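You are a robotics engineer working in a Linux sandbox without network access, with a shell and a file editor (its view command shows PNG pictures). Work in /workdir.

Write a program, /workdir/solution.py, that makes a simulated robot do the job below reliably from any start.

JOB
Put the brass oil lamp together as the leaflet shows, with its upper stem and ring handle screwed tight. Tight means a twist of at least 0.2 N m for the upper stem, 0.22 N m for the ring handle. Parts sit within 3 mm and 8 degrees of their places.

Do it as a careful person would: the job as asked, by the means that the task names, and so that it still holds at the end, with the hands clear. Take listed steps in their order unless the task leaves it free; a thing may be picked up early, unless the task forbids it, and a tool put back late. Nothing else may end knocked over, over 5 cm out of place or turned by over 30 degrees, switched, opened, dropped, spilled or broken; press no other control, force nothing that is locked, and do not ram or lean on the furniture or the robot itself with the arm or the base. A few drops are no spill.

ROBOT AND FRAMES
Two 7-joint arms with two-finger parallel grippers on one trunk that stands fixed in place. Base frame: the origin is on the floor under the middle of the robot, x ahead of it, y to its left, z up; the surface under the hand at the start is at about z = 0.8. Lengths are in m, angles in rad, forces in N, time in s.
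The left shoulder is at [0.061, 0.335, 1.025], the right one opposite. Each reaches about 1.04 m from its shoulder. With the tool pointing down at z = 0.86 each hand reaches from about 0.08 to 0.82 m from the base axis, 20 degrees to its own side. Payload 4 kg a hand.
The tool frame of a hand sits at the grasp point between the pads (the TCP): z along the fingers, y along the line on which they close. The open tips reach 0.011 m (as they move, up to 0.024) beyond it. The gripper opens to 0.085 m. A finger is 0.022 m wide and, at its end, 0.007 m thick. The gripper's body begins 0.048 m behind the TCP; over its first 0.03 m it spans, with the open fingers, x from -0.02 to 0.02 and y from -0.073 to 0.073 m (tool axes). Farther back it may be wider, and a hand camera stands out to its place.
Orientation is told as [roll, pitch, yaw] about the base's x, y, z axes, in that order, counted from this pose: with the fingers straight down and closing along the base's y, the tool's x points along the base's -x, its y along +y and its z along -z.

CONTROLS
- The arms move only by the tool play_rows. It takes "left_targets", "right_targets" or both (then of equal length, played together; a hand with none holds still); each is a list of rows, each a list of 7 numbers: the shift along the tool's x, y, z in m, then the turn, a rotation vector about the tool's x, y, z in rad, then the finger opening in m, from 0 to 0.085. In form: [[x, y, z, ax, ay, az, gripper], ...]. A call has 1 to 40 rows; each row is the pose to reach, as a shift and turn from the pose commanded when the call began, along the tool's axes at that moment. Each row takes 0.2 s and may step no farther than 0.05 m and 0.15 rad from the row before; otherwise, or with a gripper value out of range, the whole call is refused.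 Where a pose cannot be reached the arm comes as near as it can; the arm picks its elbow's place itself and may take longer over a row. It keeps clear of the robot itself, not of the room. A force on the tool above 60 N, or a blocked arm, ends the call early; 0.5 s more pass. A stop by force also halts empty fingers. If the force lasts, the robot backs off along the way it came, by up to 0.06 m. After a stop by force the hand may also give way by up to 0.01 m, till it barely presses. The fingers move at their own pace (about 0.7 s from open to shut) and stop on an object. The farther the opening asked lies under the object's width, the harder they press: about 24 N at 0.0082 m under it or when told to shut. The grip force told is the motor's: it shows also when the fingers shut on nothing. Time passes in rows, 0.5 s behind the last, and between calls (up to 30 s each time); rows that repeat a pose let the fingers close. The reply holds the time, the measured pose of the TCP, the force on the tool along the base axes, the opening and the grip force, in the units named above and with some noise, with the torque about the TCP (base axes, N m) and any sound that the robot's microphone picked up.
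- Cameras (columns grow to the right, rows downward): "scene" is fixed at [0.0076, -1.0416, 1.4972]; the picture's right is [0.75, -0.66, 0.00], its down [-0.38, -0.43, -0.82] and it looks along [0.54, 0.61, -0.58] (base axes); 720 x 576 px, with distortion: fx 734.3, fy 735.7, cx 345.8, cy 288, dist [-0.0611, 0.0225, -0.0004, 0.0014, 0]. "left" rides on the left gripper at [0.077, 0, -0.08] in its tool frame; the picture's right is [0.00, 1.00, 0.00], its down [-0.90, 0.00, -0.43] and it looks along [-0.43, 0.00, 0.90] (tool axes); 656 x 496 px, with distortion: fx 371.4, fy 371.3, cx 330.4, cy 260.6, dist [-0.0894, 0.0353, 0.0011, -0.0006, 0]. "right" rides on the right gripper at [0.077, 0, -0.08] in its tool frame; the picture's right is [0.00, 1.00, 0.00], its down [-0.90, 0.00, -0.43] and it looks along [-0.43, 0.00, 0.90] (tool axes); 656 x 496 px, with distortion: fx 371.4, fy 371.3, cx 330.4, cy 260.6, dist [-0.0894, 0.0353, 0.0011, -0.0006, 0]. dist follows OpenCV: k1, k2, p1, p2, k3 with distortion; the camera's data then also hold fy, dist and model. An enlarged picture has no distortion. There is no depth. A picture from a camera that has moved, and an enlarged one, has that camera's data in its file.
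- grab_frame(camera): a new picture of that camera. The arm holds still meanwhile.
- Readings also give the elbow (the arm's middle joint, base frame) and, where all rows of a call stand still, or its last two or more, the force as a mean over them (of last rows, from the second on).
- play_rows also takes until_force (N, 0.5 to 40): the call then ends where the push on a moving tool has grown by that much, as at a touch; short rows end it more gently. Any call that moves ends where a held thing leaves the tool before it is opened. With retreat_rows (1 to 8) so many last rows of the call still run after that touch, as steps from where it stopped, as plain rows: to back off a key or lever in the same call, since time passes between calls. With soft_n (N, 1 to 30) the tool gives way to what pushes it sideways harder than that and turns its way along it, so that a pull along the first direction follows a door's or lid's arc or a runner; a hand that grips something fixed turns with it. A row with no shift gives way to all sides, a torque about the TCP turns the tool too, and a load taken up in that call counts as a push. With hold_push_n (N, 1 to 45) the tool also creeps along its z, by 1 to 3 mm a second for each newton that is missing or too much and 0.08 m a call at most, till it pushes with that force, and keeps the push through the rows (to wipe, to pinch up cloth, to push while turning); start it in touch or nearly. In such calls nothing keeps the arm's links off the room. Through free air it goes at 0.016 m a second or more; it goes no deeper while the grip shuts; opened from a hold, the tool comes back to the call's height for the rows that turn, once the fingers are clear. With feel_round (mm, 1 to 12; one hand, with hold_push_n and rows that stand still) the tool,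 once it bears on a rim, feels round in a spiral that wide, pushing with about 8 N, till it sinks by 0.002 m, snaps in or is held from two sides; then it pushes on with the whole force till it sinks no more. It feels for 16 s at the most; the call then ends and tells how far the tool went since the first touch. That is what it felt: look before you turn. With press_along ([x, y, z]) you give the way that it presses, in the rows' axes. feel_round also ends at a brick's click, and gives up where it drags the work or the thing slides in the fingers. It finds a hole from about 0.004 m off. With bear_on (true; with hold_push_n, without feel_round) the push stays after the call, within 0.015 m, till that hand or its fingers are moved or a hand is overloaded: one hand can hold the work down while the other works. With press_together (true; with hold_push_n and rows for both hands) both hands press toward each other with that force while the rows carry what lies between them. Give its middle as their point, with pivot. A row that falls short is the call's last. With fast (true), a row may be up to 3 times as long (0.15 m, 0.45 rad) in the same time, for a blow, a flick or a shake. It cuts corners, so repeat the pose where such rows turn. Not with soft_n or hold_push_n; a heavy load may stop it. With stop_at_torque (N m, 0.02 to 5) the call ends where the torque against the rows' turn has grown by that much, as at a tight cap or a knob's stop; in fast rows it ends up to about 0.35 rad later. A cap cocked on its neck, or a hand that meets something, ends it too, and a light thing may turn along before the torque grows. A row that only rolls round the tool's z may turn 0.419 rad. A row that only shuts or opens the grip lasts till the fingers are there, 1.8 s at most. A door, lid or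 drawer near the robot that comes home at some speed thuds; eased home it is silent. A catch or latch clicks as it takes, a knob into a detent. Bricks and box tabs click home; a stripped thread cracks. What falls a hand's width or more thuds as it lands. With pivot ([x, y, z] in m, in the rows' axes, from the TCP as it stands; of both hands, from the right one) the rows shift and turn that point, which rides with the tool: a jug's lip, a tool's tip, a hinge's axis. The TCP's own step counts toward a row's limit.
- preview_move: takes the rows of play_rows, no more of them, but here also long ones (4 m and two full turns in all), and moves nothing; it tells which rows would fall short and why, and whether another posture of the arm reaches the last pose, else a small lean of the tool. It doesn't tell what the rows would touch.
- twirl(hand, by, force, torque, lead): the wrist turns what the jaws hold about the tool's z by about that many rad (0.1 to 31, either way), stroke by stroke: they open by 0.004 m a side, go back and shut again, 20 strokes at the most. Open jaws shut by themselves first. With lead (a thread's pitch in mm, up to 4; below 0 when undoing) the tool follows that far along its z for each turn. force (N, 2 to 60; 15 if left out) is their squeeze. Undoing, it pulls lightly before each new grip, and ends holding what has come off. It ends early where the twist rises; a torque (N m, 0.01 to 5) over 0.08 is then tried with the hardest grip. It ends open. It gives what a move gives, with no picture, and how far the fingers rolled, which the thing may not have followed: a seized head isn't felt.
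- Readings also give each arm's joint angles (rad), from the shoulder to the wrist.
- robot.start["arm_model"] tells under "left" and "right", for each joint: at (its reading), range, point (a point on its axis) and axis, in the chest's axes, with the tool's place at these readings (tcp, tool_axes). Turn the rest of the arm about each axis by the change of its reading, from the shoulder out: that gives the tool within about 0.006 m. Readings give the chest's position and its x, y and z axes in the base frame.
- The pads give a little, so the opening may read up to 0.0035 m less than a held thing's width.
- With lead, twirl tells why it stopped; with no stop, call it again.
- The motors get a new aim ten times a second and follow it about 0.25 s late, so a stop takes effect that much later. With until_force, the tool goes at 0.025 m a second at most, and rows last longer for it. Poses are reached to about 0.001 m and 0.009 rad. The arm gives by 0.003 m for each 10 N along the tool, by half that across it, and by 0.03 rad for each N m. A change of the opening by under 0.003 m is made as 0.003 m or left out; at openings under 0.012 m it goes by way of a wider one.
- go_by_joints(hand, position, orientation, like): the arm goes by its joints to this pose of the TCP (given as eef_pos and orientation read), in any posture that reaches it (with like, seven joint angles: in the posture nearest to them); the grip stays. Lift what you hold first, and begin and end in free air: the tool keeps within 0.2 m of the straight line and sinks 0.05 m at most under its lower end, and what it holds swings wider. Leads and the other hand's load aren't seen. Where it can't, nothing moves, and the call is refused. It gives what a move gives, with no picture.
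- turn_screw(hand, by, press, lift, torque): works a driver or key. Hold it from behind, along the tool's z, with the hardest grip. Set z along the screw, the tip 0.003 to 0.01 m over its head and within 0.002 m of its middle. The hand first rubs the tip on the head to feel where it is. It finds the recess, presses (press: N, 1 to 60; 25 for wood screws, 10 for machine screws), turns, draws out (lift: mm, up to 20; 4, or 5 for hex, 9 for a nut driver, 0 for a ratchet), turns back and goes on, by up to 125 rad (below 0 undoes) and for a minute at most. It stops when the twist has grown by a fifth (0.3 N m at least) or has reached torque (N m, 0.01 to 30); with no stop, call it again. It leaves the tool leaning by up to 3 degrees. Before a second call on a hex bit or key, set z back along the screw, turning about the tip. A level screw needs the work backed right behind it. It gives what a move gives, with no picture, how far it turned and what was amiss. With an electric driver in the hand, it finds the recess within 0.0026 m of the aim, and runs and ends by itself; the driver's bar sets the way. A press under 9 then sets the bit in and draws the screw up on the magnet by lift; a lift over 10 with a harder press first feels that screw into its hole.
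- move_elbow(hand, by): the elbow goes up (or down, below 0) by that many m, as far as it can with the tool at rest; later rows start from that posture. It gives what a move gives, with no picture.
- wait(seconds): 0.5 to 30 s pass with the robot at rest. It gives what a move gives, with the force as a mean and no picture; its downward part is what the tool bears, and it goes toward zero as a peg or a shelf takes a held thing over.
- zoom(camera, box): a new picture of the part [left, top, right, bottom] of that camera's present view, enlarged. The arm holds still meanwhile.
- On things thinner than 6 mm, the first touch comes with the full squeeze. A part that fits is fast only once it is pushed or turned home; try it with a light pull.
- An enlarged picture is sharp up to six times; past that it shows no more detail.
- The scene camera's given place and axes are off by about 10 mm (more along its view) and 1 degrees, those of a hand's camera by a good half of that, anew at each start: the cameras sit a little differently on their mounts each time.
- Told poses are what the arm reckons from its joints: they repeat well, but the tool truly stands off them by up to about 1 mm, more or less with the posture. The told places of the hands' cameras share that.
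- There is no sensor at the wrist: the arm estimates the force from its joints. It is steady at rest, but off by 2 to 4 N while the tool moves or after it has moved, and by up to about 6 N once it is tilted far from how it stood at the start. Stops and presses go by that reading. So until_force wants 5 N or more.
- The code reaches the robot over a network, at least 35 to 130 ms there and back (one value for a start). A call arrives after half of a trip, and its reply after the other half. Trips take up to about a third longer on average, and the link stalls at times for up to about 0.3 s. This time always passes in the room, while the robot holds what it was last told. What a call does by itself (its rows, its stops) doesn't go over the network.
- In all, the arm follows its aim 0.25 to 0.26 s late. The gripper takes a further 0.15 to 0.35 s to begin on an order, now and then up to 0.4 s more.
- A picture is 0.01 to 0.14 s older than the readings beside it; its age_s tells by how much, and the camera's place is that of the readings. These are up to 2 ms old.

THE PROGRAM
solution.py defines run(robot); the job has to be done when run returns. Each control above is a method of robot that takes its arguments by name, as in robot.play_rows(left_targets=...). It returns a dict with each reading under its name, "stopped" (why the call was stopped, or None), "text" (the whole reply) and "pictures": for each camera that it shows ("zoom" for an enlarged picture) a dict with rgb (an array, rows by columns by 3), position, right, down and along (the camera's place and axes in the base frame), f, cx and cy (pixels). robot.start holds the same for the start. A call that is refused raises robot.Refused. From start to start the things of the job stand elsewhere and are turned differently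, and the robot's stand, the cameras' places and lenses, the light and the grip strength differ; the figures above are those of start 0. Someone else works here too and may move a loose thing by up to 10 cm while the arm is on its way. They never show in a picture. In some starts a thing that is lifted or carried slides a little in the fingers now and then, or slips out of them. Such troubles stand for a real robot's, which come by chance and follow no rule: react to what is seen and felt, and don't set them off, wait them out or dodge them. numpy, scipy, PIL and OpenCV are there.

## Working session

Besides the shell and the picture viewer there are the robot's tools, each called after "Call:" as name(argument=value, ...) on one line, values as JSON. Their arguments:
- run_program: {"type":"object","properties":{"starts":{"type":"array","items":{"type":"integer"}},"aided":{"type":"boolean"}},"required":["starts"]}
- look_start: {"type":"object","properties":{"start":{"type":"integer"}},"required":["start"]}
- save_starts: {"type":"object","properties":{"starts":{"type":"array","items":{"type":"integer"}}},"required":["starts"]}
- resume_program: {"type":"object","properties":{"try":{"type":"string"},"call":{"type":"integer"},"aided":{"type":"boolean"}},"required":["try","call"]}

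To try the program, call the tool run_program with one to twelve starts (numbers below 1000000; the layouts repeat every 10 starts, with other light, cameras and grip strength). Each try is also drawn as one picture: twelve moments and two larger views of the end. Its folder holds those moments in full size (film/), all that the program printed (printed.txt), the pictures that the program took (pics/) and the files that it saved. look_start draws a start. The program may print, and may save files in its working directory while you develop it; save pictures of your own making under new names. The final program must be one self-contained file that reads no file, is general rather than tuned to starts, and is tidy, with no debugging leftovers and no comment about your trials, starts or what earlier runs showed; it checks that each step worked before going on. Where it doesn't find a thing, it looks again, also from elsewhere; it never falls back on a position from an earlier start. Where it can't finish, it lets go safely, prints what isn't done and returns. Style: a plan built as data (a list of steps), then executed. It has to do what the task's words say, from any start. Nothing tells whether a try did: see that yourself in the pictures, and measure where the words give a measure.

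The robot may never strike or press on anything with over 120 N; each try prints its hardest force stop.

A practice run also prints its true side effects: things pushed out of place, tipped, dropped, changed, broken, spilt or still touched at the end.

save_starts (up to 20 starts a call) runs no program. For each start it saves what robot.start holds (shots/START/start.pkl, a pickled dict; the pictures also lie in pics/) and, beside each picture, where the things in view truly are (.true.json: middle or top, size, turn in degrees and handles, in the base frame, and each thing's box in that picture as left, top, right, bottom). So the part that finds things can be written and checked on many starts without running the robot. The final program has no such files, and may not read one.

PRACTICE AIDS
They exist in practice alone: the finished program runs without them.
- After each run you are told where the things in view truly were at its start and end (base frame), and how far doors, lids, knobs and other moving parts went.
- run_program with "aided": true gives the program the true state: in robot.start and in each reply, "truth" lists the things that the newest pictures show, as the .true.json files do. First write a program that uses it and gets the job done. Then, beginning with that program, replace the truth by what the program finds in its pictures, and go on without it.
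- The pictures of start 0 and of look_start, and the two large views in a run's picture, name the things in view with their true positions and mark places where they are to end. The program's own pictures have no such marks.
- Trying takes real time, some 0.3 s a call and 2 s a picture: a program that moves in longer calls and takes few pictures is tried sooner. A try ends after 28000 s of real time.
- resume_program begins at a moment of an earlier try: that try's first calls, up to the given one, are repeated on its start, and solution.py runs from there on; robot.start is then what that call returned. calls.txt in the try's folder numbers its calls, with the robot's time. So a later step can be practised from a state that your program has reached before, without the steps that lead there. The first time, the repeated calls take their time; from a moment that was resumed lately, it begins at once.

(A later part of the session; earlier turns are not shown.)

```bash
cd /workdir && cat src/i_survey.py src/j_find.py
```

```text
# ---------------------------------------------------------------- what the first pictures tell of cameras and table

CLOTH = np.array([184.0, 177.0, 152.0])


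def field_points(cell):
    """The middles of the cells of a level grid over the table; rows run along x."""
    return FIELD_ORIGIN + cell * np.moveaxis(np.indices((FIELD_SIZE / cell).round().astype(int)), 0, -1)


def onto_field(view, image, height, cell):
    return view.onto_plane(image, (*FIELD_ORIGIN, height), cell, tuple((FIELD_SIZE / cell).round().astype(int)))


def silhouette(view, shape, T, mask=None, shrink=1):
    """Paints what a shape covers in a view."""
    mask = np.zeros(view.size[::-1] // shrink, np.uint8) if mask is None else mask
    front = (shape.normals * (apply(inv(T), view.eye) - shape.faces[:, 0])).sum(1) > 0
    uv, depth = view.project(apply(T, shape.faces[front]))
    for quad in (uv[depth.min(1) > 0.01] * 8 / shrink).round().astype(np.int32):
        cv2.fillConvexPoly(mask, quad, 1, shift=3)
    return mask


def unhidden(view):
    """Marks the pixels that show the scene, not the hand or the picture's rim."""
    mask = silhouette(view, *fingers_in(view)[0])
    mask[:3] = mask[-3:] = mask[:, :3] = mask[:, -3:] = 1
    return 1 - cv2.dilate(mask, np.ones((13, 13), np.uint8))


def peak(scores):
    """Where a match is best, from the middle of the search and to a fraction of a cell; None if it is poor."""
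    at = np.array(np.unravel_index(scores.argmax(), scores.shape))
    if scores.max() < 0.85 or at.min() == 0 or at.max() == len(scores) - 1:
        return None
    S = scores[at[0] - 1:at[0] + 2, at[1] - 1:at[1] + 2]
    mixed = (S[0, 0] + S[2, 2] - S[0, 2] - S[2, 0]) / 4
    curve = np.array([[S[0, 1] + S[2, 1] - 2 * S[1, 1], mixed], [mixed, S[1, 0] + S[1, 2] - 2 * S[1, 1]]])
    if np.linalg.eigvalsh(curve)[1] > -0.004:
        return None
    return at - len(scores) // 2 - np.linalg.solve(curve, [S[2, 1] - S[0, 1], S[1, 2] - S[1, 0]]) / 2


def match_marks(views, table, reach, half=14):
    """Finds marks on the table in several views: rows of the mark's number, the view's number and its ray."""
    plans = [onto_field(view, view.rgb[..., 1] // 2 + view.rgb[..., 2] // 2, table, MM) for view in views]
    valid = [np.packbits(cv2.erode(onto_field(view, unhidden(view), table, MM), np.ones((33, 33))), 1) for view in views]
    free = np.pad(np.ones(np.array(plans[0].shape) - 80, np.uint8), 40)
    rows = []
    for plan, shown in zip(plans, valid):
        corners = cv2.goodFeaturesToTrack(cv2.GaussianBlur(plan, (0, 0), 1.5), 150, 0.002, 28,
                                          mask=np.unpackbits(shown, 1) & free, blockSize=15)
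        for c, r in [] if corners is None else corners.reshape(-1, 2).astype(int).tolist():
            def patch(image, size):
                return np.log(image[r - size:r + size + 1, c - size:c + size + 1] + np.float32(10))
            mark, seen = patch(plan, half), []
            for k, view in enumerate(views):
                if mark.std() < 0.35 and valid[k][r, c // 8] & 128 >> c % 8:
                    at = peak(cv2.matchTemplate(patch(plans[k], half + reach), mark, cv2.TM_CCOEFF_NORMED))
                    if at is not None:
                        spot = np.r_[FIELD_ORIGIN + (at + (r, c)) * MM, table]
                        seen.append((len(rows), k, *view.rays(view.project(spot)[0])))
            if len(seen) >= 3:
                rows += seen
                cv2.circle(free, (c, r), 20, 0, -1)
    return np.array(rows).reshape(-1, 5)


def calibrate(arms, views, table):
    """Finds how each hand's camera sits from marks on the table seen from many sides; gives the table's height."""
    for arm in arms.values():
        arm.camera_offset = np.mean([(view.told_tool @ CAMERA - view.told)[:3, 3] for view in views if view.hand == arm.hand], 0)
    spread = np.array([*([0.012] * 3 + [8 * MM] * 3 + [0.5 * MM] * 3) * 2, 0.5 * MM])
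    x = np.zeros(len(spread))

    def cameras(x):
        for arm, own in zip(arms.values(), x[:18].reshape(2, 9)):
            arm.mount, arm.offset = pose(rot(own[:3]), own[3:6]), own[6:]
        return np.array([arms[view.hand].correct(view).T for view in views])

    for reach, scale in ((18, 2 * MM), (5, 0.5 * MM), (4, 0.3 * MM)):
        cameras(x)
        rows = match_marks(views, table + x[18], reach)
        if len(rows) < 100:
            raise Trouble("the table shows too few marks to set the cameras by")
        mark, seen_by = np.unique(rows[:, 0], return_inverse=True)[1], rows[:, 1].astype(int)
        weight = np.ones(len(rows))

        def mean(values):
            return (np.bincount(mark, weight * values) / np.bincount(mark, weight))[mark]

        def misses(x):
            T = cameras(x)[seen_by]
            ray = (T[:, :3, :3] @ rows[:, 2:, None])[..., 0]
            at = T[:, :2, 3] + ray[:, :2] * ((table + x[18] - T[:, 2, 3]) / ray[:, 2])[:, None]
            return (at - np.stack([mean(at[:, 0]), mean(at[:, 1])], 1)) / scale

        for slack in np.maximum(3 - 0.5 * np.arange(10), 1):
            square = (misses(x) ** 2).sum(1)
            weight = 1 / (1 + (square + mean(square)) / slack ** 2 / 2) ** 2
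            miss, w = misses(x).ravel(), np.repeat(weight, 2) * 0.1
            J = np.stack([(misses(x + step).ravel() - miss) / 1e-5 for step in 1e-5 * np.eye(len(x))], 1)
            x = x - np.linalg.solve(J.T @ (J * w[:, None]) + np.diag(spread ** -2), J.T @ (w * miss) + x / spread ** 2)
    cameras(x)
    return table + x[18]


def balance(arm, views, table, cell=4 * MM):
    """Evens out a camera's brightness and colour cast by the pale ground of the tablecloth."""
    own = [view for view in views if view.hand == arm.hand]
    middle = np.abs(field_points(cell)[..., 0] - 0.71) < 0.19
    colours = np.concatenate([onto_field(view, view.rgb, table, cell)[middle & (onto_field(view, unhidden(view), table, cell) > 0)]
                              for view in own]) + np.float32(1)
    pale = colours[colours[:, 1] > np.percentile(colours[:, 1], 60)]
    arm.gain = np.float32(CLOTH / np.median(pale / pale[:, 1:2], 0) / np.median(pale[:, 1]))
    for view in own:
        arm.correct(view)


def find_mats(views, table, cell=2 * MM):
    """The blue mats as (shape, pose)."""
    blue = shown = 0
    for view in views:
        r, g, b = np.moveaxis(np.log(cv2.blur(view.rgb, (3, 3)) * view.gain + 12), 2, 0)
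        free = unhidden(view)
        blue = blue + onto_field(view, ramp(b - r, 0.12, 0.28).astype(np.float32) * free, table + MAT_THICKNESS, cell)
        shown = shown + onto_field(view, free.astype(np.float32), table + MAT_THICKNESS, cell)
    mask = cv2.morphologyEx((blue > 0.65 * shown + 0.5).astype(np.uint8), cv2.MORPH_OPEN, np.ones((3, 3)))
    labels = ndimage.label(cv2.dilate(mask, np.ones((13, 13))))[0] * mask
    mats = []
    for k in np.nonzero(np.bincount(labels.ravel())[1:] * cell ** 2 > 0.01)[0] + 1:
        middle, size, angle = cv2.minAreaRect((field_points(cell)[labels == k] / MM).astype(np.float32))
        shape = Shape(prism(oblong(size[0] / 2 - 0.5, size[1] / 2 - 0.5), 0, MAT_THICKNESS / MM))
        mats.append((shape, shifted(spin(angle * DEG), (middle[0] * MM, middle[1] * MM, table))))
    return mats


def stereo_points(a, b):
    """The points of the room that two views, side by side, both show."""
    if (inv(a.T) @ b.T)[0, 3] < 0:
        a, b = b, a
    x = unit(b.eye - a.eye)
    y = unit(np.cross(a.T[:3, 2], x))
    R = np.stack([x, y, np.cross(x, y)], 1)

    def level(view, image):
        return cv2.warpPerspective(image, a.K @ R.T @ view.T[:3, :3] @ np.linalg.inv(view.K), tuple(view.size))

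    def detail(view):
        grey = np.log(cv2.GaussianBlur(view.rgb.sum(2, dtype=np.float32), (0, 0), 0.8) + 30)
        return level(view, np.clip(128 + 250 * (grey - cv2.GaussianBlur(grey, (0, 0), 6)), 0, 255).astype(np.uint8))

    matcher = cv2.StereoSGBM_create(4, 112, 7, 400, 3000, 1, 31, 12, 150, 1)
    left, right = (np.pad(detail(view), ((0, 0), (116, 0)), constant_values=128) for view in (a, b))
    shift = matcher.compute(left, right)[:, 116:].astype(np.float32) / 16
    grid = np.moveaxis(np.indices(shift.shape, np.float32)[::-1], 0, -1)
    textured = cv2.blur(np.abs(cv2.Sobel(left[:, 116:], cv2.CV_32F, 1, 0)), (9, 9)) > 22
    in_both = level(a, unhidden(a)) & cv2.remap(level(b, unhidden(b)), grid[..., 0] - shift, grid[..., 1], cv2.INTER_NEAREST)
    known = (shift > 4) & textured & (in_both > 0) & (grid % 2 == 0).all(-1)
    depth = a.K[0, 0] * np.linalg.norm(b.eye - a.eye) / shift[known]
    return (a.eye + (a.rays(grid[known]) * depth[:, None]) @ R.T).astype(np.float32)


def find_edge(clouds, table):
    """The table's front edge, as the slope and offset of x over y."""
    points = np.concatenate([cloud[np.abs(cloud[:, 2] - table) < 5 * MM] for cloud in clouds])
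    bands = np.arange(-0.3, 0.31, 0.1)
    fronts = [np.percentile(np.r_[points[np.abs(points[:, 1] - y) < 0.05, 0], 0.6], 2) for y in bands]
    return tuple(stats.theilslopes(fronts, bands)[:2])


def find_relief(views, clouds, table, cell=0.01):
    """The height of whatever stands on the table, over a grid."""
    shape = (*(FIELD_SIZE / cell).round().astype(int), 40)
    corner = np.r_[FIELD_ORIGIN, table]
    hits, passed = np.zeros((2, *shape), np.int8)
    for points in clouds:
        hits += np.histogramdd(points, shape, np.c_[corner, corner + cell * np.array(shape)])[0] >= 5
    hits = np.where(hits > 0, ndimage.maximum_filter(hits, 3), 0)
    voxels = corner + cell * (np.argwhere(hits) + 0.5)
    for view, points in zip(views, clouds):
        uv, depth = view.project(points)
        nearest = np.full(view.size // 4 + 1, np.inf)
        np.minimum.at(nearest, tuple((uv[view.inside(uv)] // 4).astype(int).T), depth[view.inside(uv)])
        uv, depth = view.project(voxels)
        behind = ndimage.minimum_filter(nearest, 4)[tuple(np.clip(uv // 4, 0, view.size // 4).astype(int).T)]
        passed[hits > 0] += view.inside(uv) & np.isfinite(behind) & (behind > depth + 0.025)
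    solid = hits > 2 * passed
    labels = ndimage.label(ndimage.binary_dilation(solid, np.ones((3, 3, 3))))[0]
    solid &= (np.bincount(labels[solid], minlength=labels.max() + 1) >= 12)[labels]
    return ndimage.grey_closing(np.where(solid.any(2), (39.5 - solid[..., ::-1].argmax(2)) * cell, 0), 3)


def clutter_points(bench, relief, cell=0.01):
    """Points over the things in the relief that are neither mats nor parts of the lamp."""
    at = np.dstack([field_points(cell) + cell / 2, bench.table + relief])
    tall = at[..., 2] > bench.ground(at, 0.015) + 0.018
    parts = cKDTree(np.concatenate([np.empty((0, 3))] + [apply(thing.T, thing.kind.shape.cloud(6 * MM)) for thing in bench.things]))
    tall &= parts.query(at, distance_upper_bound=0.03)[0] > 0.022
    labels = ndimage.label(tall, np.ones((3, 3)))[0]
    tall &= np.bincount(labels.ravel())[labels] >= 5
    height = np.where(tall, relief + cell / 2, 0)
    low = np.maximum(ndimage.minimum_filter(height, 3), cell / 2)
    columns = [np.c_[np.tile(spot[:2], (len(z), 1)), bench.table + z]
               for spot, a, b in zip(at[tall], low[tall], height[tall]) for z in [np.arange(b, a - cell / 2, -cell)]]
    return np.concatenate([np.empty((0, 3)), *columns])


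# ---------------------------------------------------------------- where wide pictures show brass

PLAN_CELL = 2.5 * MM
LARGE = (PAN, FOOT, FONT, BAR)


@dataclass(eq=False)
class Site:
    """A place that deserves a close look, with the sorts of part that may lie there."""
    centre: np.ndarray
    radius: float
    kinds: list
    views: list = field(default_factory=list)
    verdict: tuple = (None, None, 0.0)


def brass_plan(bench, views):
    """For each cell of the table's plan, how well the views agree that brass stands over it, and at what height."""
    heights = bench.table + np.arange(6, 50, 2.5) * MM
    total = np.zeros((len(heights), *field_points(PLAN_CELL).shape), np.uint16)
    for view in views:
        covered = np.zeros(view.size[::-1], np.uint8)
        for thing in bench.things:
            silhouette(view, *thing.body, covered)
        for layer, z in zip(total, heights):
            layer += onto_field(view, view.brass * (1 - covered[..., None]), z, PLAN_CELL)
    brass = total[..., 0] / np.maximum(total[..., 1], np.float32(640))
    brass *= heights[:, None, None] > bench.ground(np.dstack([field_points(PLAN_CELL), brass[0]])) + 4 * MM
    return brass.max(0), np.tensordot(heights, brass ** 6, 1) / (brass ** 6 + 1e-9).sum(0)


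def footprint(points, shape):
    """Marks the cells of a plan under points that are given from its corner."""
    mask = np.zeros(shape, np.uint8)
    mask[tuple(np.clip((points[:, :2] / PLAN_CELL).round().astype(int), 0, np.array(shape) - 1).T)] = 1
    return cv2.morphologyEx(mask, cv2.MORPH_CLOSE, np.ones((3, 3)))


def find_sites(bench, views, wanted):
    """Places where the wanted sorts of part may lie, the likeliest first."""
    plan, height = brass_plan(bench, views)
    spots, sites = np.dstack([field_points(PLAN_CELL), height]), []

    def claim(points):
        plan[cv2.dilate(footprint(points - (*FIELD_ORIGIN, 0), plan.shape), np.ones((5, 5))) > 0] = 0.3

    for thing in bench.things:
        claim(apply(thing.T, thing.kind.shape.cloud(2 * MM)))
    for kind in (kind for kind in LARGE if kind in wanted):
        matches = []
        for turn in spin(np.arange(0, 2 * np.pi / kind.turns, 4 * DEG) if kind.turns else np.zeros(1)):
            inside = footprint(apply(turn, kind.shape.cloud(2 * MM)) + 32 * PLAN_CELL, (65, 65))
            beside = cv2.dilate(inside, np.ones((7, 7))) - cv2.dilate(inside, np.ones((3, 3)))
            score = cv2.filter2D(plan, -1, inside / inside.sum() - beside / beside.sum())
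            matches.append((score.max(), spots[np.unravel_index(score.argmax(), plan.shape)], turn))
        score, centre, turn = max(matches, key=lambda match: match[0])
        if score > 0.15:
            claim(apply(turn, kind.shape.cloud(2 * MM)) + centre)
            sites.append(Site(np.r_[centre[:2], bench.ground(centre[None])[0] + kind.height / 2], kind.shape.radius + 0.012, [kind]))
    small, peaks = list(dict.fromkeys(kind for kind in wanted if kind not in LARGE)), []
    smooth = cv2.GaussianBlur(plan, (0, 0), 0.8) * (np.abs(bench.ground(spots) - bench.table) < 0.05)
    while small and smooth.max() > 0.55:
        top = np.unravel_index(smooth.argmax(), plan.shape)
        labels = ndimage.label(smooth > smooth[top] - 0.15)[0]
        blob = (labels == labels[top]) & (np.linalg.norm((spots - spots[top])[..., :2], axis=2) < 0.075)
        if ndimage.distance_transform_edt(blob).max() * PLAN_CELL < 0.033:
            centre = spots[blob].mean(0)
            near_mat = np.mean([bench.ground(centre[None], border)[0] > bench.table for border in (0.03, 0.06, 0.1, 0.15)])
            peaks.append((smooth[top] + 0.3 * near_mat, Site(centre, 0.05, small)))
        labels = ndimage.label(smooth > 0.5)[0]
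        smooth[cv2.dilate(blob.astype(np.uint8), np.ones((5, 5))) > 0] = 0
        smooth[(labels == labels[top]) & (cv2.dilate(blob.astype(np.uint8), np.ones((13, 13))) > 0)] = 0
    return sites + [site for _, site in sorted(peaks, key=lambda peak: -peak[0])]


@functools.cache
def resting(kind):
    """The rotations in which a sort of part stays put on a level top, the upright one first."""
    centre = kind.shape.cloud(2.5 * MM).mean(0)
    planes = ConvexHull(kind.shape.vertices - centre).equations
    under = -planes[:, :3] * planes[:, 3:]
    steady = planes[(under @ planes[:, :3].T + planes[:, 3]).max(1) < 0.05 * MM]
    for nudge in rot(np.r_[np.eye(3), -np.eye(3)] * 8 * DEG):
        met = (steady[:, :3] @ nudge @ planes[:, :3].T / -planes[:, 3]).argmax(1)
        steady = steady[angle_between(planes[met, :3], steady[:, :3]) < 35 * DEG]
    downs = [-UP]
    for down in steady[np.argsort(-steady[:, 3]), :3]:
        alike = spin(np.arange(0, 1, 1 / (kind.turns or 72)) * 2 * np.pi)[:, :3, :3] @ down
        alike = np.r_[alike, alike * (1, 1, -1)] if kind.flips else alike
        if kind is not FOOT and angle_between(alike[:, None], downs).min() > 20 * DEG:
            downs.append(down)
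    return [swing(down, -UP) for down in downs]


# ---------------------------------------------------------------- telling which part lies at a site, and how

LOOSE, LEVEL = (4 * MM,) * 3 + (0.2,) * 3, (4 * MM,) * 3 + (0.004, 0.004, 0.2)


class Outlines:
    """The brass in a site's pictures on a coarse grid, for trying silhouettes against."""
    HALF, SHIFT = 80, 40

    def __init__(self, bench, site):
        self.site, self.cell = site, site.radius / 50
        self.steps = np.mgrid[-24:25:1.5, -24:25:1.5, -18:25:1.5].reshape(3, -1).T * self.cell
        self.maps, size = [], 2 * self.HALF
        known = [apply(T, shape.cloud(1.5 * MM)) for shape, T in bench.bodies()[len(bench.mats):]
                 if np.linalg.norm(apply(T, shape.middle) - site.centre) < shape.radius + 3 * site.radius]
        for view in site.views:
            uv, depth = view.project(site.centre)
            scale = depth / view.K[0, 0] / self.cell
            crop = cv2.warpAffine(cv2.blur(view.brass, (max(1, round(1 / scale)),) * 2),
                                  np.c_[np.eye(2) * scale, self.HALF - uv * scale], (size, size)) / np.float32(255)

            def cells(points, view=view, uv=uv, scale=scale):
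                return ((view.project(points)[0] - uv) * scale).round().astype(int)

            evidence = 2 * crop[..., 0] - crop[..., 1]
            for points in known:
                evidence *= 1 - self.splat(cells(points) + self.HALF, (size, size))
            moved = np.clip(cells(site.centre + self.steps) + self.SHIFT, 0, 2 * self.SHIFT)
            self.maps.append((cells, np.pad(evidence, size), moved @ (1, 2 * self.SHIFT + 1)))

    @staticmethod
    def splat(cells, size):
        mask = np.zeros((size[1] + 4, size[0] + 4), np.float32)
        mask[tuple((cells[((cells >= 0) & (cells < size)).all(1)] + 2).T[::-1])] = 1
        return cv2.morphologyEx(mask, cv2.MORPH_CLOSE, np.ones((3, 3)))[2:-2, 2:-2]

    def match(self, kind, R, middle):
        """Where a part so turned covers most brass and least else: that area, its share of the silhouette and the pose."""
        cloud = kind.shape.cloud(1.5 * MM if kind not in LARGE else 2 * MM)
        points = (cloud[(cloud[:, 2] >= kind.brass[0] * MM) & (cloud[:, 2] <= kind.brass[1] * MM)] - kind.shape.middle) @ R.T + middle
        total, area = 0, 0
        for cells, evidence, moved in self.maps:
            at = cells(points) - cells(middle)
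            low, size = at.min(0), np.ptp(at, axis=0) + 1
            mask, (x, y) = self.splat(at - low, size), low + 3 * self.HALF - self.SHIFT
            window = evidence[y:y + size[1] + 2 * self.SHIFT, x:x + size[0] + 2 * self.SHIFT]
            total, area = total + cv2.matchTemplate(window, mask, cv2.TM_CCORR).ravel()[moved], area + mask.sum()
        best = total.argmax()
        return Match(kind, total[best], total[best] / area, R, self.site.centre + self.steps[best])

    def climb(self, match):
        """Turns a match while that makes it better."""
        axes = np.eye(3)[:3 if match.kind.turns else 2]
        for angle in np.array([20, 20, 10, 10, 5]) * DEG * min(1, 0.04 / match.kind.shape.radius):
            tried = [self.match(match.kind, match.R @ turn, match.middle) for turn in rot(np.r_[axes, -axes] * angle)]
            match = max([match, *tried], key=lambda match: match.area)
        return match


@dataclass
class Match:
    kind: Kind
    area: float
    share: float
    R: np.ndarray
    middle: np.ndarray


def attitudes(kind, R):
    """Rotations that stand for all the ways in which a part may rest so."""
    on_end = abs(R[2, 2]) > 0.999
    period = 2 * np.pi / kind.turns if on_end and kind.turns else 2 * np.pi
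    count = 1 if on_end and not kind.turns else int(np.ceil(period / np.clip(8 * MM / kind.shape.radius, 6 * DEG, 30 * DEG)))
    return spin(np.arange(count) * period / count)[:, :3, :3] @ R


def settled(bench, kind, T, views, slack, without=()):
    """A guess at a part's pose, fitted to its close pictures."""
    guess = Guess(kind.shape, T, slack)
    fit([guess], views, bench.bodies(without), np.multiply((3, 2, 1.2, 0.7, 0.5), 2 if kind in LARGE else 1), 0.7 * MM)
    return guess


def recognise(bench, site):
    """The missing part that best explains a site's pictures and how well they bear it out, or (None, 0)."""
    kinds = [kind for kind in site.kinds if kind in bench.missing]
    if len(site.views) < 2 or not kinds:
        return None, 0.0
    outlines, level, free = Outlines(bench, site), [], []
    for kind, R in ((kind, R) for kind in kinds for R in resting(kind)):
        tried = sorted((outlines.match(kind, R, site.centre) for R in attitudes(kind, R)), key=lambda match: -match.area)
        level += tried[:1] + [match for match in tried if angle_between(match.R[:, 2], tried[0].R[:, 2]) > 120 * DEG][:1]
    most = max(100, *(match.area for match in level))
    for match in sorted((outlines.climb(match) for match in level if match.area > 0.55 * most), key=lambda match: -match.area):
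        if not any(other.kind is match.kind and angle_between(other.R[:, 2], match.R[:, 2]) < 12 * DEG for other in free):
            free.append(match)
    free = [match for match in free if match.area > 0.7 * free[0].area][:8]
    rated = []
    for match in free + [match for match in level if match.area > 0.5 * most and any(match.kind is other.kind for other in free)]:
        on_end = abs(match.R[2, 2]) > 0.9999
        guess = settled(bench, match.kind, pose(match.R, match.middle - match.R @ match.kind.shape.middle), site.views,
                        LEVEL if on_end else LOOSE)
        evidence = (guess.borne.sum() - 0.3 * guess.shown.sum()) * (1 + 0.1 * on_end + 0.1 * (guess.T[2, 2] > 0.8))
        rated.append((evidence, guess.support, Thing(match.kind, guess.T, views=site.views)))
    for view in site.views:
        view.forget()
    note('rated', site.centre / MM, len(site.views), *[(t.kind.name, np.degrees(np.arccos(min(1, t.T[2, 2]))), e / MM, s) for e, s, t in sorted(rated, key=lambda r: -r[0])[:3]])
    _, support, thing = max(rated, key=lambda entry: entry[0], default=(0, 0.0, None))
    return thing, support


def verdict(bench, site):
    """What recognise makes of a site; it is asked again only where something has changed."""
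    near = [thing for thing in bench.things if np.linalg.norm(thing.middle - site.centre) < thing.kind.shape.radius + 1.5 * site.radius]
    known, thing, _ = site.verdict
    if known != (len(site.views), near) or (thing and thing.kind not in bench.missing):
        site.verdict = (len(site.views), near), *recognise(bench, site)
    return site.verdict[1:]


def overlaps(bench, thing):
    """Whether a thing would lie in the place of a known one."""
    tree = cKDTree(apply(thing.T, thing.kind.shape.cloud(3 * MM)))
    others = [apply(other.T, other.kind.shape.cloud(3 * MM)) for other in bench.things if other is not thing]
    return any((tree.query(points, distance_upper_bound=0.01)[0] < 2.5 * MM).sum() > 0.2 * min(tree.n, len(points)) for points in others)


def accept(bench, sites):
    """Notes the parts that the pictures of these sites bear out, the clearest first; gives the sites that are left."""
    for least in (0.62, 0.55, 0.5, 0.47):
        for site in list(sites):
            thing, support = verdict(bench, site)
            if support > least and not overlaps(bench, thing):
                bench.add(thing)
                sites = [other for other in sites if other is not site]
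    return sites
```

```bash
cd /workdir && cat src/k_grasp.py src/l_moves.py src/m_look.py
```

```text
# ---------------------------------------------------------------- choosing how to take a part and put it down

BACK_OFF = np.array([8, 18, 30, 45]) * MM


@functools.cache
def grasps(kind):
    """Ways to hold a sort of part: tool poses in its frame, the widths held and how poor each is."""
    rows = []
    for width, closing, low, high in np.array(kind.grips) * MM:
        tip, spots = fingertip(width), np.outer(np.linspace(low, high, 5), UP)
        for pitch, across, depth in itertools.product(np.arange(-120, 181, 10) * DEG, (-6, 0, 6), (4, 8, 13)):
            G = pose(rot(UP * (closing / MM - 90) * DEG) @ TOOL_DOWN @ rot(pitch * EY), spots[2])
            G = G @ pose(p=(across * MM, 0, depth * MM - tip))
            x, _, z = apply(inv(G), spots).T
            touch = ramp(np.minimum(11 * MM - np.abs(x), tip - z), 0, 4.5 * MM).mean()
            if touch > 0.45:
                rows.append((G, width, 2 * (1 - touch) + 0.01 * abs(across) + 0.25 * min(abs(pitch - 44 * DEG), 1.5)))
    G, widths, costs = map(np.array, zip(*rows))
    fits = np.zeros(len(G), bool)
    for width in np.unique(widths):
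        fits[widths == width] = hand_room(G[widths == width], width + 4 * MM, kind.shape.cloud(2.5 * MM), 2 * MM) > 1.5 * MM
    return G[fits], widths[fits], costs[fits]


def look_alikes(kind):
    """The turns of a sort of part that make no difference to a grip."""
    count = kind.turns if kind.turns in (2, 4) else 24
    turns = spin(np.arange(count) * 2 * np.pi / count)
    return np.r_[turns, turns @ upside_down(kind)] if kind.flips else turns


def upside_down(kind):
    return pose(np.diag([1.0, -1.0, -1.0]), UP * kind.height)


@dataclass
class Stance:
    """How the hand stands at a part: it comes or goes open by way of back, and laden by way of above."""
    cost: float
    tool: np.ndarray
    part: np.ndarray
    opening: float
    back: np.ndarray
    above: np.ndarray
    q_back: np.ndarray
    q_above: np.ndarray


class Stances:
    """All the ways in which one arm can hold a part at any of some poses, with a straight rise from there."""

    def __init__(self, bench, arm, thing, poses, rise, holds, widths, extra=0.0):
        self.bench, self.arm, self.kind = bench, arm, thing.kind
        self.poses, self.rise, self.widths = poses, rise, widths
        self.tools = poses @ holds[:, None]
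        self.rough = np.full(self.tools.shape[:2], np.inf)
        for n, tools in enumerate(self.tools):
            clear = bench.above_ground(tools, hand_corners(widths[n] + 4 * MM))
            some = clear > 1.5 * MM
            if some.any():
                self.rough[n, some] = self.reaches(tools[some])[1].min(1) + 0.8 * ramp(clear[some], 5 * MM, 1.5 * MM) ** 2
        self.rough += extra
        self.bound = self.rough.min(1)
        centre = apply(poses[0], thing.kind.shape.middle)
        points = np.concatenate([bench.cloud([thing]), Space.of_arm(arm.other, arm.other.rest)])
        away = np.linalg.norm(points - centre, axis=1) - np.linalg.norm(poses[:, :3, 3] - poses[0, :3, 3], axis=1).max()
        self.points = np.r_[points[away < 0.08], thin_out(points[(away >= 0.08) & (away < 0.45)], 8 * MM)]
        self.tree = cKDTree(self.points)

    def reaches(self, tools):
        q, low = self.arm.chain.postures(tools)
        high = self.arm.chain.postures(shifted(tools, UP * self.rise))[1]
        return q, (low + high) / 2 + 0.08 * effort(q, self.arm.q)

    def best(self, n):
        """The best stance with the n-th hold, or None."""
        options = np.argsort(self.rough[n])[:np.isfinite(self.rough[n]).sum()]
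        room = hand_room(self.tools[n, options], self.widths[n] + 6 * MM, self.points, 10 * MM)
        costs = np.where(room > 1.5 * MM, self.rough[n, options] + self.cramped(room), np.inf)
        best = None
        for k in np.argsort(costs)[:4]:
            if costs[k] < (best.cost if best else np.inf):
                stance = self.checked(n, options[k])
                best = stance if stance and (not best or stance.cost < best.cost) else best
        return best

    @staticmethod
    def cramped(room):
        return ramp(room, 10 * MM, 1.5 * MM) ** 2

    def checked(self, n, k):
        tool, width, chain = self.tools[n, k], self.widths[n], self.arm.chain
        above = shifted(tool, np.outer(np.linspace(0, self.rise, 2 + int(self.rise / 0.015)), UP))
        laden = hand_room(above, width, self.points, 10 * MM).min()
        own = apply(self.poses[k], self.kind.shape.cloud(3 * MM))
        ways = []
        for spare, way in itertools.product((18 * MM, 11 * MM, 6 * MM), (-tool[:3, 2], UP)):
            opening, back = min(width + spare, WIDE_OPEN), shifted(tool, np.outer(np.r_[0, BACK_OFF], way))
            room = min(hand_room(back, opening, self.points, 10 * MM).min(), hand_room(back[1:], opening, own, 3 * MM).min() * 4,
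                       self.bench.above_ground(back, hand_corners(opening)).min() * 3, laden)
            ways.append((self.cramped(room) + 0.7 * ramp(spare, 18 * MM, 6 * MM) ** 2 + 0.1 * (way is UP), room, opening, back))
            if room >= min(laden, 9 * MM):
                break
        ways = [way for way in ways if way[1] > 1.5 * MM]
        (q,), (costs,) = self.reaches(tool[None])
        for start in q[np.argsort(costs)[:min(3, np.isfinite(costs).sum())]] if ways else ():
            cost, _, opening, back = min(ways, key=lambda way: way[0])
            rising = chain.follow(start, above[[0, len(above) // 2, -1]])
            leaving = None if rising is None else chain.follow(rising[0], back[-1:])
            if leaving is not None and np.isfinite(chain.strain(np.r_[rising, leaving])).all():
                if self.tree.query(chain.spine(np.r_[rising, leaving]), distance_upper_bound=0.08)[0].min() > 0.07:
                    return Stance(self.rough[n, k] + cost, tool, self.poses[k], opening, back[-1], above[-1], leaving[-1], rising[-1])
        return None


@dataclass
class Goal:
    """Poses at which a part may end, how far above them it sets out, and what each costs."""
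    poses: np.ndarray
    rise: float
    extra: np.ndarray | float = 0.0
    lean: float = np.pi


@dataclass
class Transfer:
    cost: float
    arm: Arm
    width: float
    pick: Stance
    place: Stance


def plan_transfer(bench, arm, thing, goal, beat=np.inf):
    """The best way for one arm to take a thing to a goal, or None."""
    holds, widths, costs = grasps(thing.kind)
    some = angle_between(holds[:, :3, 2], -UP) <= goal.lean
    holds, widths, costs = holds[some], widths[some], costs[some]
    lever = np.cross(thing.T[2, :3], thing.kind.shape.cloud(3 * MM).mean(0) - holds[:, :3, 3])
    costs = costs + np.linalg.norm(lever, axis=1) / 0.05 * (abs(thing.T[2, 2]) < 0.8)
    picks = Stances(bench, arm, thing, thing.T @ look_alikes(thing.kind), 0.035, holds, widths)
    some = np.nonzero(np.isfinite(picks.bound))[0]
    if not len(some):
        return None
    places = Stances(bench, arm, thing, goal.poses, goal.rise, holds[some], widths[some], goal.extra)
    bound, best = (costs + picks.bound)[some] + places.bound, None
    for m in np.argsort(bound):
        if bound[m] >= beat:
            break
        n = some[m]
        place = places.best(m)
        pick = place and bound[m] - places.bound[m] + place.cost < beat and picks.best(n)
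        if pick and costs[n] + pick.cost + place.cost < beat:
            best = Transfer(costs[n] + pick.cost + place.cost, arm, widths[n], pick, place)
            beat = best.cost - 0.1
    return best


# ---------------------------------------------------------------- getting about and choosing where to look from

OUTLOOKS = tool_pose((0, 0, 0), *np.reshape(np.meshgrid(np.arange(16) * np.pi / 8,
                                                       np.array([-50, -30, -10, 15, 35, 55, 75]) * DEG), (2, -1)))
CLEAR_OF_FINGERS = unit((0, -0.2, 1))


def travel(bench, arm, q):
    """Takes an arm round everything to a posture."""
    route = Space(bench, arm).route(arm.q, q)
    if route is None:
        raise Trouble("there is no free way for the arm")
    for node in route[1:]:
        go_evenly(arm, node)


def make_way(bench, arm):
    if effort(arm.q, arm.rest) > 0.25:
        travel(bench, arm, arm.rest)


def posture_for(arm, tool):
    """An easy posture near the present one that reaches a pose, or None."""
    (q,), (costs,) = arm.chain.postures(tool[None])
    best = np.argmin(costs + 0.15 * effort(q, arm.q))
    path = arm.chain.follow(q[best], [tool]) if np.isfinite(costs[best]) else None
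    return None if path is None else path[-1]


def vantages(bench, arm, centre, radius, distances, worth, without=(), haste=0.35):
    """Free postures in which an arm's camera sees the ball about centre, the best first.

    worth gives a cost for each direction from there to the camera.
    """
    cameras = OUTLOOKS @ CAMERA
    towards, points = -cameras[:, :3, :3] @ CLEAR_OF_FINGERS, bench.cloud([*without, arm.load], 6 * MM) - centre
    along = points @ towards.T
    in_the_way = (along > radius) & (along < max(distances)) & ((points ** 2).sum(1)[:, None] - along ** 2 < (0.8 * radius) ** 2)
    cost = worth(towards) + 3 * np.minimum(in_the_way.sum(0) * (3 * MM / radius) ** 2, 1)
    tools = np.concatenate([shifted(OUTLOOKS, centre + distance * towards - cameras[:, :3, 3]) for distance in distances])
    q, strain = arm.chain.postures(tools)
    total = strain + haste * effort(q, arm.q) + np.concatenate([cost + 0.3 * n for n in range(len(distances))])[:, None]
    space = Space(bench, arm)
    for k in np.argsort(total.min(1))[:min(40, np.isfinite(total.min(1)).sum())]:
        path = arm.chain.follow(q[k, total[k].argmin()], tools[k:k + 1])
        if path is not None and space.room(path)[0] > Space.MARGIN:
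            yield path[0]


def look_from(bench, arm, postures):
    """Goes to the first of these postures to which there is a free way; tells whether there was one."""
    space = Space(bench, arm)
    for q in itertools.islice(postures, 5):
        route = space.route(arm.q, q)
        if route:
            for node in route[1:]:
                go_evenly(arm, node)
            return True
    return False


def choose_rest(bench, arm, spot):
    """Has an arm wait from now on at its own side, where its camera watches the lamp at this spot."""
    wanted = unit((-0.3, SIDE[arm.hand], 0.55))
    places = vantages(bench, arm, spot + 0.18 * UP, 0.03, (0.38, 0.42), lambda towards: 4 * angle_between(towards, wanted),
                      [bench.foot], haste=0.0)
    arm.rest = next(places, arm.rest)


# ---------------------------------------------------------------- the survey, and close looks at single parts

SURVEY = ((0.52, 0.42, 0, 35), (0.69, 0.40, -25, 30), (0.70, 0.22, 0, 30), (0.61, 0.03, -25, 27),
          (0.50, 0.02, 45, 35), (0.55, 0.20, 80, 15), (0.45, 0.20, 0, 55), (0.56, 0.30, -70, 20))
SURVEY_HEIGHT, PARKED = 0.33, (0.40, 0.45, 0.36)


def survey_poses(bench, arm):
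    side = SIDE[arm.hand]
    return [tool_pose((x, y * side, bench.table + SURVEY_HEIGHT), yaw * side * DEG, tilt * DEG) for x, y, yaw, tilt in SURVEY]


def survey(bench, arms):
    """Pictures the table in pairs from many sides, sets the cameras by that and maps what stands there."""
    for arm in arms.values():
        parked = tool_pose(np.multiply(PARKED, (1, SIDE[arm.hand], 1)) + bench.table * UP, 0, 25 * DEG)
        arm.line(shifted(arm.T, (parked - arm.T)[:3, 3] * (0, 0, 1)), 0.04)
        arm.rest = posture_for(arm, parked)
    firsts, seconds = [], []
    for arm in arms.values():
        make_way(bench, arm.other)
        for tool in survey_poses(bench, arm):
            q = posture_for(arm, tool)
            if q is not None:
                go_evenly(arm, q)
                firsts.append(keep(arm.frame(), "survey"))
                arm.line(arm.T @ pose(p=0.04 * SIDE[arm.hand] * EY), 0.04)
                seconds.append(keep(arm.frame(), "survey"))
    bench.table = calibrate(arms, firsts, bench.table)
    for arm in arms.values():
        balance(arm, firsts, bench.table)
    clouds = [stereo_points(a, arms[b.hand].correct(b)) for a, b in zip(firsts, seconds)]
    bench.mats, bench.edge = find_mats(firsts, bench.table), find_edge(clouds, bench.table)
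    relief = find_relief(firsts, clouds, bench.table)
    bench.clutter = clutter_points(bench, relief)
    take_stock(bench, arms, firsts, 4)
    bench.clutter = clutter_points(bench, relief)


def take_stock(bench, arms, wide, rounds):
    """Has close looks where wide pictures hint at missing parts, and notes those that are there."""
    seen = []
    for _ in range(rounds):
        sites = [next((old for old in seen if np.linalg.norm(old.centre - site.centre) < 8 * MM and site.kinds[0] in old.kinds), site)
                 for site in find_sites(bench, wide, bench.missing)]
        sites = [site for site in sites if site not in seen or (site.verdict[2] > 0.3 and len(site.views) < 6)]
        sites = sites[:len(bench.missing) + 1]
        note("sites", len(sites), [k.name for k in bench.missing])
        examine(bench, arms, sites)
        seen = accept(bench, sites + [site for site in seen if site not in sites])
        if not bench.missing or not sites:
            break


def shows(bench, arm, point, radius):
    """Whether a hand's camera has the ball about a point in its picture, clear of the fingers and of tall things."""
    camera = arm.T @ CAMERA
    x = apply(inv(camera), point)
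    fingers = apply(inv(CAMERA), finger_shape(round(arm.gap / MM)).cloud(4 * MM))
    tall = bench.clutter[np.linalg.norm(bench.clutter - point, axis=1) > 2 * radius + 0.03]
    in_the_way = cKDTree(np.linspace(point, camera[:3, 3], 40)).query(tall, distance_upper_bound=0.02)[0] < 0.6 * radius
    return ((np.abs(x[:2]) + radius < x[2] * np.array([0.85, 0.62])).all() and in_the_way.sum() < 6
            and angle_between(fingers, x).min() * x[2] > radius)


def examine(bench, arms, sites):
    """Takes close pictures of each site from sides that are new to it."""
    def novelty(site, towards):
        return np.min([angle_between(towards, view.eye - site.centre) for view in site.views] + [towards[..., 0] + 9], 0)

    middle = np.mean([T[1, 3] for _, T in bench.mats] or [0.0])
    wanted = {site: max(3, len(site.views) + 2) for site in sites}
    for arm in sorted(arms.values(), key=lambda arm: -effort(arm.q, arm.rest)):
        own = [site for site in sites if (site.centre[1] > middle) == (arm.hand == "left")]
        while own := [site for site in own if len(site.views) < wanted[site]]:
            seed = min(own, key=lambda site: (len(site.views), np.linalg.norm(site.centre - np.mean([s.centre for s in own], 0))))
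            had = len(seed.views)
            make_way(bench, arm.other)
            arm.fingers(WIDE_OPEN)
            look_from(bench, arm, vantages(
                bench, arm, seed.centre, 0.04, (0.33, 0.38, 0.28) if len(own) > 2 else (0.26, 0.32, 0.38),
                lambda towards: 2 * np.abs(towards[:, 2] - 0.72) + 4 * ramp(novelty(seed, towards), 65 * DEG, 15 * DEG)))
            for site in own:
                towards = unit((arm.T @ CAMERA)[:3, 3] - site.centre)
                if shows(bench, arm, site.centre, min(0.5 * site.radius, 0.04)) and novelty(site, towards) > 22 * DEG:
                    site.views.append(arm.zoom(site.centre, site.radius))
            own = [site for site in own if site is not seed or len(site.views) > had]


def close_up(arm, thing):
    return keep(arm.zoom(thing.middle, 1.1 * thing.kind.shape.radius + 8 * MM), "close", kind=thing.kind.name, T=thing.T)


def grounded(bench, kind, R, middle):
    """The pose in which a part so turned rests on the table or mat with its middle over a point."""
    T = pose(R, middle - R @ kind.shape.middle)
    low = apply(T, kind.shape.vertices)
    return shifted(T, UP * (bench.ground(low, 0.0) - low[:, 2]).max())
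```

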